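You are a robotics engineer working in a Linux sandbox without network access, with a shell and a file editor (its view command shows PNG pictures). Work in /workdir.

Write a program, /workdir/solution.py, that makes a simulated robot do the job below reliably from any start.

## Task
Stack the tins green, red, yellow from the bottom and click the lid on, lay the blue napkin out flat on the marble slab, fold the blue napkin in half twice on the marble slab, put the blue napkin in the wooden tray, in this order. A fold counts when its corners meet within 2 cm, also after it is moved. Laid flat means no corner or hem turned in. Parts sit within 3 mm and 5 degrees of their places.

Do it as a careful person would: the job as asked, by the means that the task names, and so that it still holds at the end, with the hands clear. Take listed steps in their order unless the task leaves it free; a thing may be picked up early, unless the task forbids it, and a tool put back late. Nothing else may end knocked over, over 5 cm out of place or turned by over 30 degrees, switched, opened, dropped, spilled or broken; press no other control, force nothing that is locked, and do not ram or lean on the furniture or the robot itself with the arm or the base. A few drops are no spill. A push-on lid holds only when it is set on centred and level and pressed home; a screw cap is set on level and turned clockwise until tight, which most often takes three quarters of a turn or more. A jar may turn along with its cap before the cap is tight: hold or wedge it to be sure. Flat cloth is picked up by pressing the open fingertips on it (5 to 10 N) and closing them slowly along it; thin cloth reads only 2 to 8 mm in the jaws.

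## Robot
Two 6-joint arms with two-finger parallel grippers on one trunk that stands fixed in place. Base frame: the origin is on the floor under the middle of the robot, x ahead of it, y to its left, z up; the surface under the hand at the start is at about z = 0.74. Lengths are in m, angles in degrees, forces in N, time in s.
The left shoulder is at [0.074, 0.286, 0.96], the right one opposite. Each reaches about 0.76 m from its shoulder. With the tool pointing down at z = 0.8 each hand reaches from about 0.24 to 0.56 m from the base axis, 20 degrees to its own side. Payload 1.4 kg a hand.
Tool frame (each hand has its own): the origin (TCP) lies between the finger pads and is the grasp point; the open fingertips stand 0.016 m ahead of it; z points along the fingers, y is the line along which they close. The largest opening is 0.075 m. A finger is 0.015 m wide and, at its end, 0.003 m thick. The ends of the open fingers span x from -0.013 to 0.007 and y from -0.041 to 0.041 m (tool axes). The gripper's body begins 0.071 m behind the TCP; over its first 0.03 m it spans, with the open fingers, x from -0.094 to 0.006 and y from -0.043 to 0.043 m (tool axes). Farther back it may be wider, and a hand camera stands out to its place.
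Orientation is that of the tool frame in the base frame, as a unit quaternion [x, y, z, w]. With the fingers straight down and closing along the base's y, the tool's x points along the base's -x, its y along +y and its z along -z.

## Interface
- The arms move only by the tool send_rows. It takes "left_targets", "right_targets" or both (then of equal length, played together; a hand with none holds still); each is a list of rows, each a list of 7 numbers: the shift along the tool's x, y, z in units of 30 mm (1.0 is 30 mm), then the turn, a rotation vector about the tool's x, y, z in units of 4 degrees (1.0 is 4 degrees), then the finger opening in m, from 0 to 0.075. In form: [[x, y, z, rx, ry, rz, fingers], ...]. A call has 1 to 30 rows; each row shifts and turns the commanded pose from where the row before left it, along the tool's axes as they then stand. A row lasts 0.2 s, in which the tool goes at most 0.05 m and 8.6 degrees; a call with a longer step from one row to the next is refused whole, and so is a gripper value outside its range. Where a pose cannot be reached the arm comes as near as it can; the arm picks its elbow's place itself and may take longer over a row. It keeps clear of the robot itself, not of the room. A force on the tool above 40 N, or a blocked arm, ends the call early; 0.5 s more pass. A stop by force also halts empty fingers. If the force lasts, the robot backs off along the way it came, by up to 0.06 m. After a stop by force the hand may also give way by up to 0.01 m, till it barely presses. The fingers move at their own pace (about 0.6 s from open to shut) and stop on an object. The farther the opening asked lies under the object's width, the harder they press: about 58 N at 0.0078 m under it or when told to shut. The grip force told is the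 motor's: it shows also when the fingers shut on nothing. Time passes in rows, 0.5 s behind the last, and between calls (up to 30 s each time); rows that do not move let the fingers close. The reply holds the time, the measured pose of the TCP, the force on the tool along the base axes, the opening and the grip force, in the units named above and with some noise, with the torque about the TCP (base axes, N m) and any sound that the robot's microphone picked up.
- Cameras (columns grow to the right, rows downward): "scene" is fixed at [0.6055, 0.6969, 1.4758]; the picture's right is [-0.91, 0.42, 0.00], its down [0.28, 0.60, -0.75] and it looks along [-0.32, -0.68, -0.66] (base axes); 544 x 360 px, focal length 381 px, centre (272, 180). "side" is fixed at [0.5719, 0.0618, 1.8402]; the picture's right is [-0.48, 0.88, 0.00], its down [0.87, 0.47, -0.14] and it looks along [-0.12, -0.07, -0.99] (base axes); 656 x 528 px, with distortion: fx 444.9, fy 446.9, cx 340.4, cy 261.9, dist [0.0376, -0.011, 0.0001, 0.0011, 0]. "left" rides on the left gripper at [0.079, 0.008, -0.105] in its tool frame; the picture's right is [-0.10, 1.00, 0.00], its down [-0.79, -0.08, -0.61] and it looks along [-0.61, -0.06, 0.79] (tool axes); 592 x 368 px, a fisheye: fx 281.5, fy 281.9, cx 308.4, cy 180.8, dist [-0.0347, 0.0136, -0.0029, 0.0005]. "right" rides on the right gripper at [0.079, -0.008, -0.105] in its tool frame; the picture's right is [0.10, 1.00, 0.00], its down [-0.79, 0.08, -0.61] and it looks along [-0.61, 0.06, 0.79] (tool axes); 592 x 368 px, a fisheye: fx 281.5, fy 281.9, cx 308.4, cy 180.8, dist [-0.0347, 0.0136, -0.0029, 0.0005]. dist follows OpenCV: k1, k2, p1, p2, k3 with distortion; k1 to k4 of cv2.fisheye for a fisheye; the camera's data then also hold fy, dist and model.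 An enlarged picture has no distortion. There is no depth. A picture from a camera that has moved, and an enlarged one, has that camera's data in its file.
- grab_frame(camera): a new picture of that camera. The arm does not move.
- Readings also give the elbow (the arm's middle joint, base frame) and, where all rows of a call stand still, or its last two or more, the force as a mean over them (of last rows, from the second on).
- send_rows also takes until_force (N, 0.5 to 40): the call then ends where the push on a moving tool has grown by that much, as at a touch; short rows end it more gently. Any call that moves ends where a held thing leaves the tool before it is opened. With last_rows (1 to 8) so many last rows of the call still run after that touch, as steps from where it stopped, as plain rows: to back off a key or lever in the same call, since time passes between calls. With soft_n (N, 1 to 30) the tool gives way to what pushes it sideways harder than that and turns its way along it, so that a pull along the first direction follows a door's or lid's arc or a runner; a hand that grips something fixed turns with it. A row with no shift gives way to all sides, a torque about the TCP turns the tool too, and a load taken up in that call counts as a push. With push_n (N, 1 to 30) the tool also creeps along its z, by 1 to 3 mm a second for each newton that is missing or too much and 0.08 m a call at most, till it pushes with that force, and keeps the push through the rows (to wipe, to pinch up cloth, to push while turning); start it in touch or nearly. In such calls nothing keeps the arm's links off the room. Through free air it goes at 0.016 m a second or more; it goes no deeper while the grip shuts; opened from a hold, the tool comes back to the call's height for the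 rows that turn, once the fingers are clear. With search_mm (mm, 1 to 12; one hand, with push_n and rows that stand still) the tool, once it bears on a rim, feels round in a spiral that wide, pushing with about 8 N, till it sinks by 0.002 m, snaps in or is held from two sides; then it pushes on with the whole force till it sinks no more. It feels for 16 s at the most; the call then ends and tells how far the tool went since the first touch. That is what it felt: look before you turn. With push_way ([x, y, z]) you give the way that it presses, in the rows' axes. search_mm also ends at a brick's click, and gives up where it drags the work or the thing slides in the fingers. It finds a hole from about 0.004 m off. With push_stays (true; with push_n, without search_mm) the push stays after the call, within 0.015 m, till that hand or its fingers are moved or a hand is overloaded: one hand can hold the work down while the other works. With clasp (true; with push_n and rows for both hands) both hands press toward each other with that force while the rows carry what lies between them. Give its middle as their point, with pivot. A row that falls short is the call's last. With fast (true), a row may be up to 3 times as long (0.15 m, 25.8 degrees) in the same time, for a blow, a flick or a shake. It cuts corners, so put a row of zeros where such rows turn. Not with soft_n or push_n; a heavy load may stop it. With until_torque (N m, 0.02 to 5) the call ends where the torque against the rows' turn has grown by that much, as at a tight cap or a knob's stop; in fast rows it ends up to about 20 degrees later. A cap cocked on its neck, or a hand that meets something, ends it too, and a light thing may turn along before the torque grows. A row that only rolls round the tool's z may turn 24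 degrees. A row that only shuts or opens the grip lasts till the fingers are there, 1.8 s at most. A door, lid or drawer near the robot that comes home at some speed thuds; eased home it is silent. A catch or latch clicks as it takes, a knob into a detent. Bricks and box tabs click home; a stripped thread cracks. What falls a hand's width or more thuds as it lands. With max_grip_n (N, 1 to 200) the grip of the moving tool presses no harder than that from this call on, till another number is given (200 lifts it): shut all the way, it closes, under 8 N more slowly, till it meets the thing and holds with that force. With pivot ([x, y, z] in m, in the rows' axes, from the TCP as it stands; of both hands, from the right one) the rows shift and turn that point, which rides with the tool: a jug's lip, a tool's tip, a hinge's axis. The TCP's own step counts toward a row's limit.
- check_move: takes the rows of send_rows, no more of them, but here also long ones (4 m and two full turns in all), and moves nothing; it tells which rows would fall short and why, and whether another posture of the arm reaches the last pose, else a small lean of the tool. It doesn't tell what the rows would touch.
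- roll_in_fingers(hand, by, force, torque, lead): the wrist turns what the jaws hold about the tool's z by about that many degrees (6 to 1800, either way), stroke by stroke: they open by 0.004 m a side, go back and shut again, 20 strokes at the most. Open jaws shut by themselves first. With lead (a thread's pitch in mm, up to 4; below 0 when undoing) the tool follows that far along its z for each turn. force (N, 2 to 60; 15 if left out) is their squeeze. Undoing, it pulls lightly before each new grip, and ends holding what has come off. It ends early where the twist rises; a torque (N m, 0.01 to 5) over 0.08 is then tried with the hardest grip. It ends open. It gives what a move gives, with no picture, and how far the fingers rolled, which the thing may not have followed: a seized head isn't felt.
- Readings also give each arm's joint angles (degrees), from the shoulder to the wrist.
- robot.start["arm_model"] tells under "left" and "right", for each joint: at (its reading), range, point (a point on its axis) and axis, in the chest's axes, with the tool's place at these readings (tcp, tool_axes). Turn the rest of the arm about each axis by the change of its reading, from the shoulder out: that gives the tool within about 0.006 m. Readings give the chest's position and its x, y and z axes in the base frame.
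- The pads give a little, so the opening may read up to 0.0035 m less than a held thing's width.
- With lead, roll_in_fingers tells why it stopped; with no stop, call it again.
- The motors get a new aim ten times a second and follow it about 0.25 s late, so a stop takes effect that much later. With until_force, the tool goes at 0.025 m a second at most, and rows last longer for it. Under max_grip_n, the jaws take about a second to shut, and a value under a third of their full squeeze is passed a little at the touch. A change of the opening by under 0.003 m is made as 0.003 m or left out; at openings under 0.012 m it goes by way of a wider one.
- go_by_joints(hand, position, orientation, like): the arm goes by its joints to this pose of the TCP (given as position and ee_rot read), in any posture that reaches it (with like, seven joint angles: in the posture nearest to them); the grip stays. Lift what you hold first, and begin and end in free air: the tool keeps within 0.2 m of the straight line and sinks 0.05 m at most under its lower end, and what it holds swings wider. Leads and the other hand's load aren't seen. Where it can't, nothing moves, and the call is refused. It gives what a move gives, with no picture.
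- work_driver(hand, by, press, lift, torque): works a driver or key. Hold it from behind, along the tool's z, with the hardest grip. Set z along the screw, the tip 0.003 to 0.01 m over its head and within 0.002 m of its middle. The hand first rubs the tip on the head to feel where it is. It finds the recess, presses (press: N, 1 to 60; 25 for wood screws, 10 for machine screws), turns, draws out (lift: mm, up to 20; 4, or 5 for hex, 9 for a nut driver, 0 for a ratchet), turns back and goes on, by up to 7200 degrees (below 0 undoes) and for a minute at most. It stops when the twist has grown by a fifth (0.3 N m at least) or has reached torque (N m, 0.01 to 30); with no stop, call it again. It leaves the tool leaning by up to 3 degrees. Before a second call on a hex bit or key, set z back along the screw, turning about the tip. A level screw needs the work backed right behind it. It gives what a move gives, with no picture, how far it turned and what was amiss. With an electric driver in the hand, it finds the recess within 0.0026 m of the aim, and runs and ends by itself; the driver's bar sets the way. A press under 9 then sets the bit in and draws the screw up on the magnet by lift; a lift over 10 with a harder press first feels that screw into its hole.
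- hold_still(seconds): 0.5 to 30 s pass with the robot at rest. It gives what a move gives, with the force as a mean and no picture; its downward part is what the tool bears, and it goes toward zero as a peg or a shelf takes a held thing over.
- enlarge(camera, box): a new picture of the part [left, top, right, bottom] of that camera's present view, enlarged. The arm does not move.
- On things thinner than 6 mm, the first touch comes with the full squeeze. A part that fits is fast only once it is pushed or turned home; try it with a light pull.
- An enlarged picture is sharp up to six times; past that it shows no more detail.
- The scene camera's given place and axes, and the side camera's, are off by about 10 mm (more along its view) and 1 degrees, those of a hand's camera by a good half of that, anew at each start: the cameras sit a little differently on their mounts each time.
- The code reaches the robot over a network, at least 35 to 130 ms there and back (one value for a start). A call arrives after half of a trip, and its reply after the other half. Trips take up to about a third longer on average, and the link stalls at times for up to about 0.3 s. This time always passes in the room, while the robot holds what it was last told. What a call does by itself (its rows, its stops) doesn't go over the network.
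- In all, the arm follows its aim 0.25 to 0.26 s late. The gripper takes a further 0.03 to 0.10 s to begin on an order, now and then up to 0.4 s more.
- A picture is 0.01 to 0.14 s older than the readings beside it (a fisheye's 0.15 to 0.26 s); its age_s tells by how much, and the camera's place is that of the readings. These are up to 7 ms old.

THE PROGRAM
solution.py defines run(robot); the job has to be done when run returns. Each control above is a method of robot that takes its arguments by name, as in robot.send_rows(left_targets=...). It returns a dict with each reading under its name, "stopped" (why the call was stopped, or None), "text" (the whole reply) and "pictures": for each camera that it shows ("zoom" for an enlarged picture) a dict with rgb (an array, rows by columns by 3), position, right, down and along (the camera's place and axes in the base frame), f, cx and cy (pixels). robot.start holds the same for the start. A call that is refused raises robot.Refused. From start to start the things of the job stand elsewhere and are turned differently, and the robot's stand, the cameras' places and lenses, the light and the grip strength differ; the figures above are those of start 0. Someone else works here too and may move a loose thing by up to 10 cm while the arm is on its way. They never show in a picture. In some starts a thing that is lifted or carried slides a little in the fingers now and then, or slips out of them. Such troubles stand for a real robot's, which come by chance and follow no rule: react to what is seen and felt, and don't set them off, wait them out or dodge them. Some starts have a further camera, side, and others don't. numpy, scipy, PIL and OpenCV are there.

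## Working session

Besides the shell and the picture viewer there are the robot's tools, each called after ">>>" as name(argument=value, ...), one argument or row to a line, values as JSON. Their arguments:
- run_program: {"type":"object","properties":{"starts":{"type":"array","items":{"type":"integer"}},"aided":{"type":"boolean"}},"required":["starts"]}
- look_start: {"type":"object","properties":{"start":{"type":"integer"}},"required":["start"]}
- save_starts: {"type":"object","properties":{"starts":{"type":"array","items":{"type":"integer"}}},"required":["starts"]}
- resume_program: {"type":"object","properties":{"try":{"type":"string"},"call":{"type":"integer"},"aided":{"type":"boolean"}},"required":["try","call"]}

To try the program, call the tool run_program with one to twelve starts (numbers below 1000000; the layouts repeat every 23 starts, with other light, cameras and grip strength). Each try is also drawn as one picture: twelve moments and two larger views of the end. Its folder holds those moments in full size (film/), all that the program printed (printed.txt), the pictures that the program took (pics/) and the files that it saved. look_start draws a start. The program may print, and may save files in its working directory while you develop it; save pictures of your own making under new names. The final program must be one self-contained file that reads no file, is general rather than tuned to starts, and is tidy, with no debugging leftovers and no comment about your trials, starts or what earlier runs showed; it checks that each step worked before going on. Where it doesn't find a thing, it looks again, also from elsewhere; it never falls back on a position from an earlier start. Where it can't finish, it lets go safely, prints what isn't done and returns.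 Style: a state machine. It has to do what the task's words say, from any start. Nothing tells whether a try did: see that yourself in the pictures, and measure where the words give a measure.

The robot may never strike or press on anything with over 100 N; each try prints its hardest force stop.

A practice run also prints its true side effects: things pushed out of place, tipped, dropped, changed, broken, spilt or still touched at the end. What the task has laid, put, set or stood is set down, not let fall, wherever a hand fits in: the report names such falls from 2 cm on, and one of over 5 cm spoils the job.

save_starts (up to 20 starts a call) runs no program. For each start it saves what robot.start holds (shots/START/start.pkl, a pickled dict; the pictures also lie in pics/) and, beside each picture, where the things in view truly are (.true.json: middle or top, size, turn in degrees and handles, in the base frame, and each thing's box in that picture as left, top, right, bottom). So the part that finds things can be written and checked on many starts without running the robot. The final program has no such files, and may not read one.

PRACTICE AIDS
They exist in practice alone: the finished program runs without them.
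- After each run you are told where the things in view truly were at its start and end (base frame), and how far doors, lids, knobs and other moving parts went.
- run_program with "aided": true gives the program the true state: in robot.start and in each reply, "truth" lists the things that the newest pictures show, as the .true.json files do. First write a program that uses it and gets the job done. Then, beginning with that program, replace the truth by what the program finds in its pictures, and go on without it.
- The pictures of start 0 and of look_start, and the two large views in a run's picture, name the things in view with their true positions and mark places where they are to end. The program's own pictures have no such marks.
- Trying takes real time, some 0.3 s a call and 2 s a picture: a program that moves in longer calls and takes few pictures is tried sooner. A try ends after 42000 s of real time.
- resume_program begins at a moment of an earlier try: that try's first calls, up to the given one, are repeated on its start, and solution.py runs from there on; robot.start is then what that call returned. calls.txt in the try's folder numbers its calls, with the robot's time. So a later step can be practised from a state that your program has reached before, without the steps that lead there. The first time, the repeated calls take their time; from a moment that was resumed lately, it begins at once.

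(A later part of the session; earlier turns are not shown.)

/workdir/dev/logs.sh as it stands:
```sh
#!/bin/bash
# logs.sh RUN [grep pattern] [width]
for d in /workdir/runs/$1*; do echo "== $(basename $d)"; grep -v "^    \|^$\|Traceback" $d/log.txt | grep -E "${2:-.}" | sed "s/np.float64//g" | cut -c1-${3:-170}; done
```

```bash
cd /workdir; dev/logs.sh 051 "SETBACK|Error|END|SHAPE|SPREAD|ridges" 170
```

```text
== 051_start12
[83 115s 93r] SETBACK move_part Setback('the green part is not where it was') ['move_part', 'move_next', 'check_stack', 'refind']
[229 272s 254r]   SHAPE find_napkin -> draw_out sides [160, 87, 178, 107] cg [26, 2, 25, 14] eg 17 true [98, 103, 119, 93] [36, 180] 0.16
[266 363s 540r]   SHAPE stretch -> draw_out sides [124, 302, 159, 301] cg [3, 35, 89, 13] eg 81 true [265, 166, 115, 38] [107, 259] 0.33
[300 449s 772r]   SHAPE stretch -> lay_flat sides [207, 315, 177, 304] cg [1, 11, 9, 14] eg 15 true [42, 297, 118, 274] [256, 315] 0.56
[320 507s 942r]   SHAPE lay_flat -> scrape sides [306, 313, 313, 314] cg [1, 3, 9, 26] eg 18 true [277, 284, 309, 307] [433, 398] 0.95
[344 541s 1023r]   SHAPE scrape -> smooth sides [312, 313, 315, 310] cg [1, 3, 9, 5] eg 4 true [311, 301, 312, 308] [436, 435] 0.97
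[351 553s 1036r]   ridges [[146, -72, 3], [146, -37, 0], [92, -97, 7], [-145, 118, 12], [39, -148, 5], [-146, -122, 1], [58, -118, 0]] top 0.761
[432 650s 1349r]   SHAPE smooth -> smooth sides [313, 316, 317, 309] cg [1, 4, 9, 3] eg 3 true [311, 303, 313, 310] [436, 439] 0.97
[439 663s 1363r]   ridges [] top 0.756
[462 739s 1534r]   SHAPE fold_once -> fold_twice sides [155, 318, 162, 321] cg [1, 4, 9, 3] eg 2 true [3, 311, 10, 307] [314, 304] 0.5
[464 739s 1535r] SPREAD4 [3.0, 314.0, 307.0, 311.0, 304.0, 10.0]
[480 781s 1707r]   SHAPE fold_twice -> put_away sides [160, 165, 165, 154] cg [7, 9, 3, 1] eg 8 true [25, 8, 33, 14] [22, 37] 0.25
[481 781s 1707r] SPREAD4 [25.0, 22.0, 14.0, 8.0, 37.0, 33.0]
[499 818s 1925r]   SHAPE put_away -> fetch sides [159, 192, 154, 176] cg [3, 11, 3, 3] eg 2 true [17, 27, 31, 46] [22, 56] 0.28
[500 818s 1926r] SPREAD4 [17.0, 22.0, 46.0, 27.0, 56.0, 31.0]
[500 818s 1926r] END
== 051_start18
[256 308s 271r]   SHAPE find_napkin -> draw_out sides [165, 127, 192, 114] cg [28, 2, 22, 2] eg 28 true [107, 119, 151, 121] [57, 225] 0.18
[291 386s 514r]   SHAPE stretch -> draw_out sides [129, 290, 159, 333] cg [56, 33, 18, 64] eg 51 true [149, 103, 221, 142] [96, 290] 0.32
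[327 473s 751r]   SHAPE stretch -> lay_flat sides [230, 311, 217, 302] cg [5, 4, 83, 3] eg 80 true [302, 118, 189, 217] [194, 291] 0.53
[350 538s 886r]   SHAPE lay_flat -> scrape sides [321, 313, 322, 311] cg [5, 7, 7, 2] eg 3 true [302, 307, 309, 306] [430, 436] 0.96
[372 568s 952r]   SHAPE scrape -> smooth sides [311, 313, 317, 313] cg [5, 5, 5, 2] eg 4 true [305, 310, 306, 305] [432, 435] 0.96
[379 579s 963r]   ridges [[-158, 113, 14], [-138, -101, 6], [144, 112, 7], [79, -143, 7], [150, -7, 1], [-141, -66, 0], [-138, -127, 0], [152, -42, 0]] top 0.763
[471 690s 1282r]   SHAPE smooth -> smooth sides [314, 313, 312, 315] cg [7, 5, 4, 1] eg 3 true [309, 308, 310, 305] [434, 437] 0.96
[478 702s 1296r]   ridges [[-29, 145, 18], [-116, 114, 21], [150, -6, 6], [153, -47, 3], [-81, 113, 9], [-130, 142, 10]] top 0.759
[547 793s 1494r]   SHAPE smooth -> fold_once sides [311, 318, 318, 313] cg [5, 4, 3, 4] eg 3 true [308, 314, 311, 306] [435, 440] 0.97
[570 853s 1618r]   SHAPE fold_once -> fold_twice sides [161, 319, 154, 316] cg [7, 2, 7, 1] eg 2 true [313, 17, 311, 13] [317, 306] 0.5
[572 853s 1619r] SPREAD4 [313.0, 317.0, 13.0, 17.0, 306.0, 311.0]
[590 897s 1842r]   SHAPE fold_twice -> put_away sides [163, 158, 147, 156] cg [7, 7, 3, 3] eg 6 true [20, 9, 20, 18] [25, 15] 0.26
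[591 897s 1842r] SPREAD4 [20.0, 25.0, 18.0, 9.0, 15.0, 20.0]
[610 932s 2058r]   SHAPE put_away -> done sides [165, 156, 152, 155] cg [8, 13, 2, 4] eg 9 true [22, 9, 19, 18] [16, 18] 0.25
[611 932s 2059r] SPREAD4 [22.0, 16.0, 18.0, 9.0, 18.0, 19.0]
[611 932s 2059r] END
== 051_start3
[249 300s 268r]   SHAPE find_napkin -> draw_out sides [107, 205, 84, 226] cg [15, 18, 38, 11] eg 33 true [110, 99, 155, 123] [37, 225] 0.17
[286 389s 498r]   SHAPE stretch -> draw_out sides [156, 312, 141, 357] cg [94, 5, 27, 2] eg 85 true [68, 174, 206, 288] [107, 351] 0.37
[322 467s 741r]   SHAPE stretch -> lay_flat sides [161, 313, 233, 301] cg [7, 69, 11, 4] eg 58 true [122, 159, 302, 271] [77, 383] 0.46
[346 528s 862r]   SHAPE lay_flat -> smooth sides [314, 315, 311, 309] cg [2, 6, 3, 1] eg 3 true [314, 311, 308, 306] [436, 441] 0.96
[354 544s 876r]   ridges [[143, -122, 25], [-77, 135, 25], [67, 145, 16], [-141, 107, 1], [-125, -121, 8]] top 0.763
[416 630s 1044r]   SHAPE smooth -> smooth sides [314, 319, 307, 309] cg [1, 9, 3, 2] eg 4 true [316, 307, 308, 308] [437, 439] 0.96
[424 650s 1061r]   ridges [[146, -120, 25], [-77, 136, 25], [39, 146, 25], [-123, 146, 5], [-118, 82, 25]] top 0.762
[482 735s 1321r]   SHAPE smooth -> fold_once sides [313, 317, 308, 313] cg [2, 6, 3, 2] eg 3 true [315, 307, 308, 308] [437, 439] 0.97
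[502 798s 1477r]   SHAPE fold_once -> fold_twice sides [158, 315, 158, 328] cg [3, 0, 7, 2] eg 7 true [311, 15, 315, 15] [304, 322] 0.51
[504 798s 1478r] SPREAD4 [311.0, 304.0, 15.0, 15.0, 322.0, 315.0]
[520 837s 1594r]   SHAPE fold_twice -> put_away sides [137, 154, 140, 177] cg [17, 4, 3, 12] eg 13 true [49, 34, 41, 40] [15, 48] 0.24
[521 837s 1594r] SPREAD4 [49.0, 15.0, 40.0, 34.0, 48.0, 41.0]
[541 873s 1761r]   SHAPE put_away -> fetch sides [146, 180, 149, 158] cg [3, 31, 2, 31] eg 27 true [29, 19, 45, 52] [10, 33] 0.23
[542 873s 1762r] SPREAD4 [29.0, 10.0, 52.0, 19.0, 33.0, 45.0]
[542 873s 1762r] END
== 051_start5
[219 256s 244r]   SHAPE find_napkin -> draw_out sides [62, 220, 169, 180] cg [11, 2, 74, 11] eg 60 true [101, 95, 87, 72] [36, 173] 0.17
[257 341s 504r]   SHAPE stretch -> draw_out sides [128, 324, 183, 260] cg [61, 1, 7, 39] eg 54 true [218, 90, 242, 184] [136, 270] 0.38
[290 428s 710r]   SHAPE stretch -> draw_out sides [176, 314, 152, 368] cg [68, 1, 12, 21] eg 58 true [284, 119, 304, 33] [336, 257] 0.48
[328 514s 964r]   SHAPE stretch -> lay_flat sides [230, 338, 122, 440] cg [131, 8, 17, 6] eg 116 true [304, 172, 294, 99] [389, 209] 0.51
[352 576s 1199r]   SHAPE lay_flat -> smooth sides [313, 315, 305, 311] cg [2, 2, 1, 6] eg 4 true [300, 305, 309, 297] [438, 419] 0.93
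[359 586s 1211r]   ridges [[114, 150, 9], [-126, 145, 0], [109, -148, 3], [-145, 99, 7], [-14, 130, 3], [139, 60, 8], [125, -150, 0], [50, 149, 7], [140, 115, 0], [-138, 
[450 704s 1488r]   SHAPE smooth -> smooth sides [310, 313, 312, 316] cg [5, 1, 1, 8] eg 3 true [306, 306, 309, 305] [446, 421] 0.95
[457 715s 1499r]   ridges [[142, 117, 0], [115, -135, 4], [-139, -117, 0]] top 0.763
[497 772s 1593r]   SHAPE smooth -> fold_once sides [309, 315, 312, 314] cg [4, 2, 0, 8] eg 3 true [306, 305, 311, 307] [446, 424] 0.96
[529 846s 1907r]   SHAPE fold_once -> lay_flat sides [174, 351, 152, 319] cg [4, 37, 8, 2] eg 23 true [312, 51, 313, 32] [343, 282] 0.54
[531 846s 1908r] SPREAD4 [312.0, 343.0, 32.0, 51.0, 282.0, 313.0]
[556 911s 2183r]   SHAPE lay_flat -> lay_flat sides [198, 390, 156, 317] cg [1, 71, 10, 6] eg 62 true [312, 86, 312, 44] [356, 269] 0.56
[579 969s 2379r]   SHAPE lay_flat -> lay_flat sides [214, 401, 159, 323] cg [2, 84, 9, 3] eg 73 true [311, 109, 313, 49] [362, 266] 0.58
[604 1028s 2536r]   SHAPE lay_flat -> lay_flat sides [211, 313, 166, 341] cg [15, 1, 6, 5] eg 11 true [312, 127, 314, 54] [366, 267] 0.6
TimeoutError: dev limit
[604 1028s 2536r] END
== 051_start8
[228 274s 253r]   SHAPE find_napkin -> draw_out sides [126, 215, 69, 182] cg [19, 36, 10, 6] eg 26 true [100, 94, 168, 131] [92, 225] 0.19
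[262 357s 446r]   SHAPE stretch -> draw_out sides [318, 283, 273, 321] cg [6, 44, 66, 56] eg 54 true [273, 109, 176, 255] [261, 277] 0.71
[303 451s 675r]   SHAPE stretch -> draw_out sides [124, 408, 155, 422] cg [62, 28, 28, 81] eg 84 true [250, 175, 193, 256] [399, 31] 0.37
[337 540s 933r]   SHAPE stretch -> draw_out sides [94, 378, 204, 449] cg [72, 3, 34, 106] eg 92 true [272, 169, 186, 277] [422, 34] 0.38
[371 631s 1403r]   SHAPE stretch -> draw_out sides [109, 417, 191, 412] cg [4, 92, 117, 7] eg 106 true [298, 137, 167, 276] [407, 34] 0.35
[421 732s 1796r]   SHAPE stretch -> draw_out sides [198, 255, 189, 310] cg [4, 87, 15, 20] eg 77 true [282, 28, 114, 194] [262, 122] 0.37
[456 818s 2228r]   SHAPE stretch -> lay_flat sides [281, 315, 180, 316] cg [5, 1, 13, 15] eg 14 true [295, 107, 300, 289] [395, 213] 0.66
[480 875s 2390r]   SHAPE lay_flat -> smooth sides [312, 306, 299, 313] cg [3, 2, 2, 1] eg 5 true [307, 307, 305, 303] [437, 428] 0.93
[487 887s 2402r]   ridges [[139, -121, 24], [144, -81, 17], [-135, 69, 6], [-138, 127, 1], [12, 146, 2], [98, -144, 0], [-56, 38, 11], [65, -132, 2], [-88, 151, 7], [-139
[572 998s 2641r]   SHAPE smooth -> smooth sides [309, 308, 300, 309] cg [3, 4, 3, 4] eg 4 true [305, 307, 298, 305] [433, 427] 0.94
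[579 1010s 2652r]   ridges [[136, -102, 10], [140, -128, 0], [143, -45, 23], [-136, 72, 12], [-135, 129, 12], [14, 135, 7], [105, -150, 4], [44, -64, 9], [-87, 67, 8], [-
[670 1130s 2936r]   SHAPE smooth -> fold_once sides [310, 308, 299, 306] cg [4, 2, 3, 5] eg 4 true [304, 308, 292, 309] [433, 425] 0.93
[693 1196s 3074r]   SHAPE fold_once -> fold_twice sides [156, 320, 162, 315] cg [2, 5, 5, 2] eg 3 true [308, 9, 310, 6] [313, 305] 0.5
[695 1196s 3075r] SPREAD4 [308.0, 313.0, 6.0, 9.0, 305.0, 310.0]
[713 1235s 3197r]   SHAPE fold_twice -> put_away sides [165, 159, 155, 154] cg [3, 13, 3, 3] eg 6 true [26, 18, 21, 6] [16, 30] 0.25
[714 1235s 3197r] SPREAD4 [26.0, 16.0, 6.0, 18.0, 30.0, 21.0]
[734 1275s 3315r]   SHAPE put_away -> done sides [167, 153, 158, 158] cg [4, 5, 3, 4] eg 3 true [16, 13, 12, 7] [17, 11] 0.25
[735 1275s 3315r] SPREAD4 [16.0, 17.0, 7.0, 13.0, 11.0, 12.0]
[735 1275s 3315r] END
== 051_start9
[221 283s 235r] SETBACK move_part Setback('the lid part is out of reach') ['move_part', 'move_next', 'plan']
[229 296s 243r] SETBACK move_part Setback('the lid part is out of reach') ['move_part', 'move_next', 'plan']
[237 312s 254r] SETBACK move_part Setback('the lid part is out of reach') ['move_part', 'move_next', 'plan']
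[245 328s 264r] SETBACK move_part Setback('the lid part is out of reach') ['move_part', 'move_next', 'plan']
[253 348s 278r] SETBACK move_part Setback('the lid part is out of reach') ['move_part', 'move_next', 'plan']
[261 363s 288r] SETBACK move_part Setback('the lid part is out of reach') ['move_part', 'move_next', 'plan']
[269 380s 299r] SETBACK move_part Setback('the lid part is out of reach') ['move_part', 'move_next', 'plan']
[277 393s 308r] SETBACK move_part Setback('the lid part is out of reach') ['move_part', 'move_next', 'plan']
[285 407s 318r] SETBACK move_part Setback('the lid part is out of reach') ['move_part', 'move_next', 'plan']
[292 418s 326r] END
```

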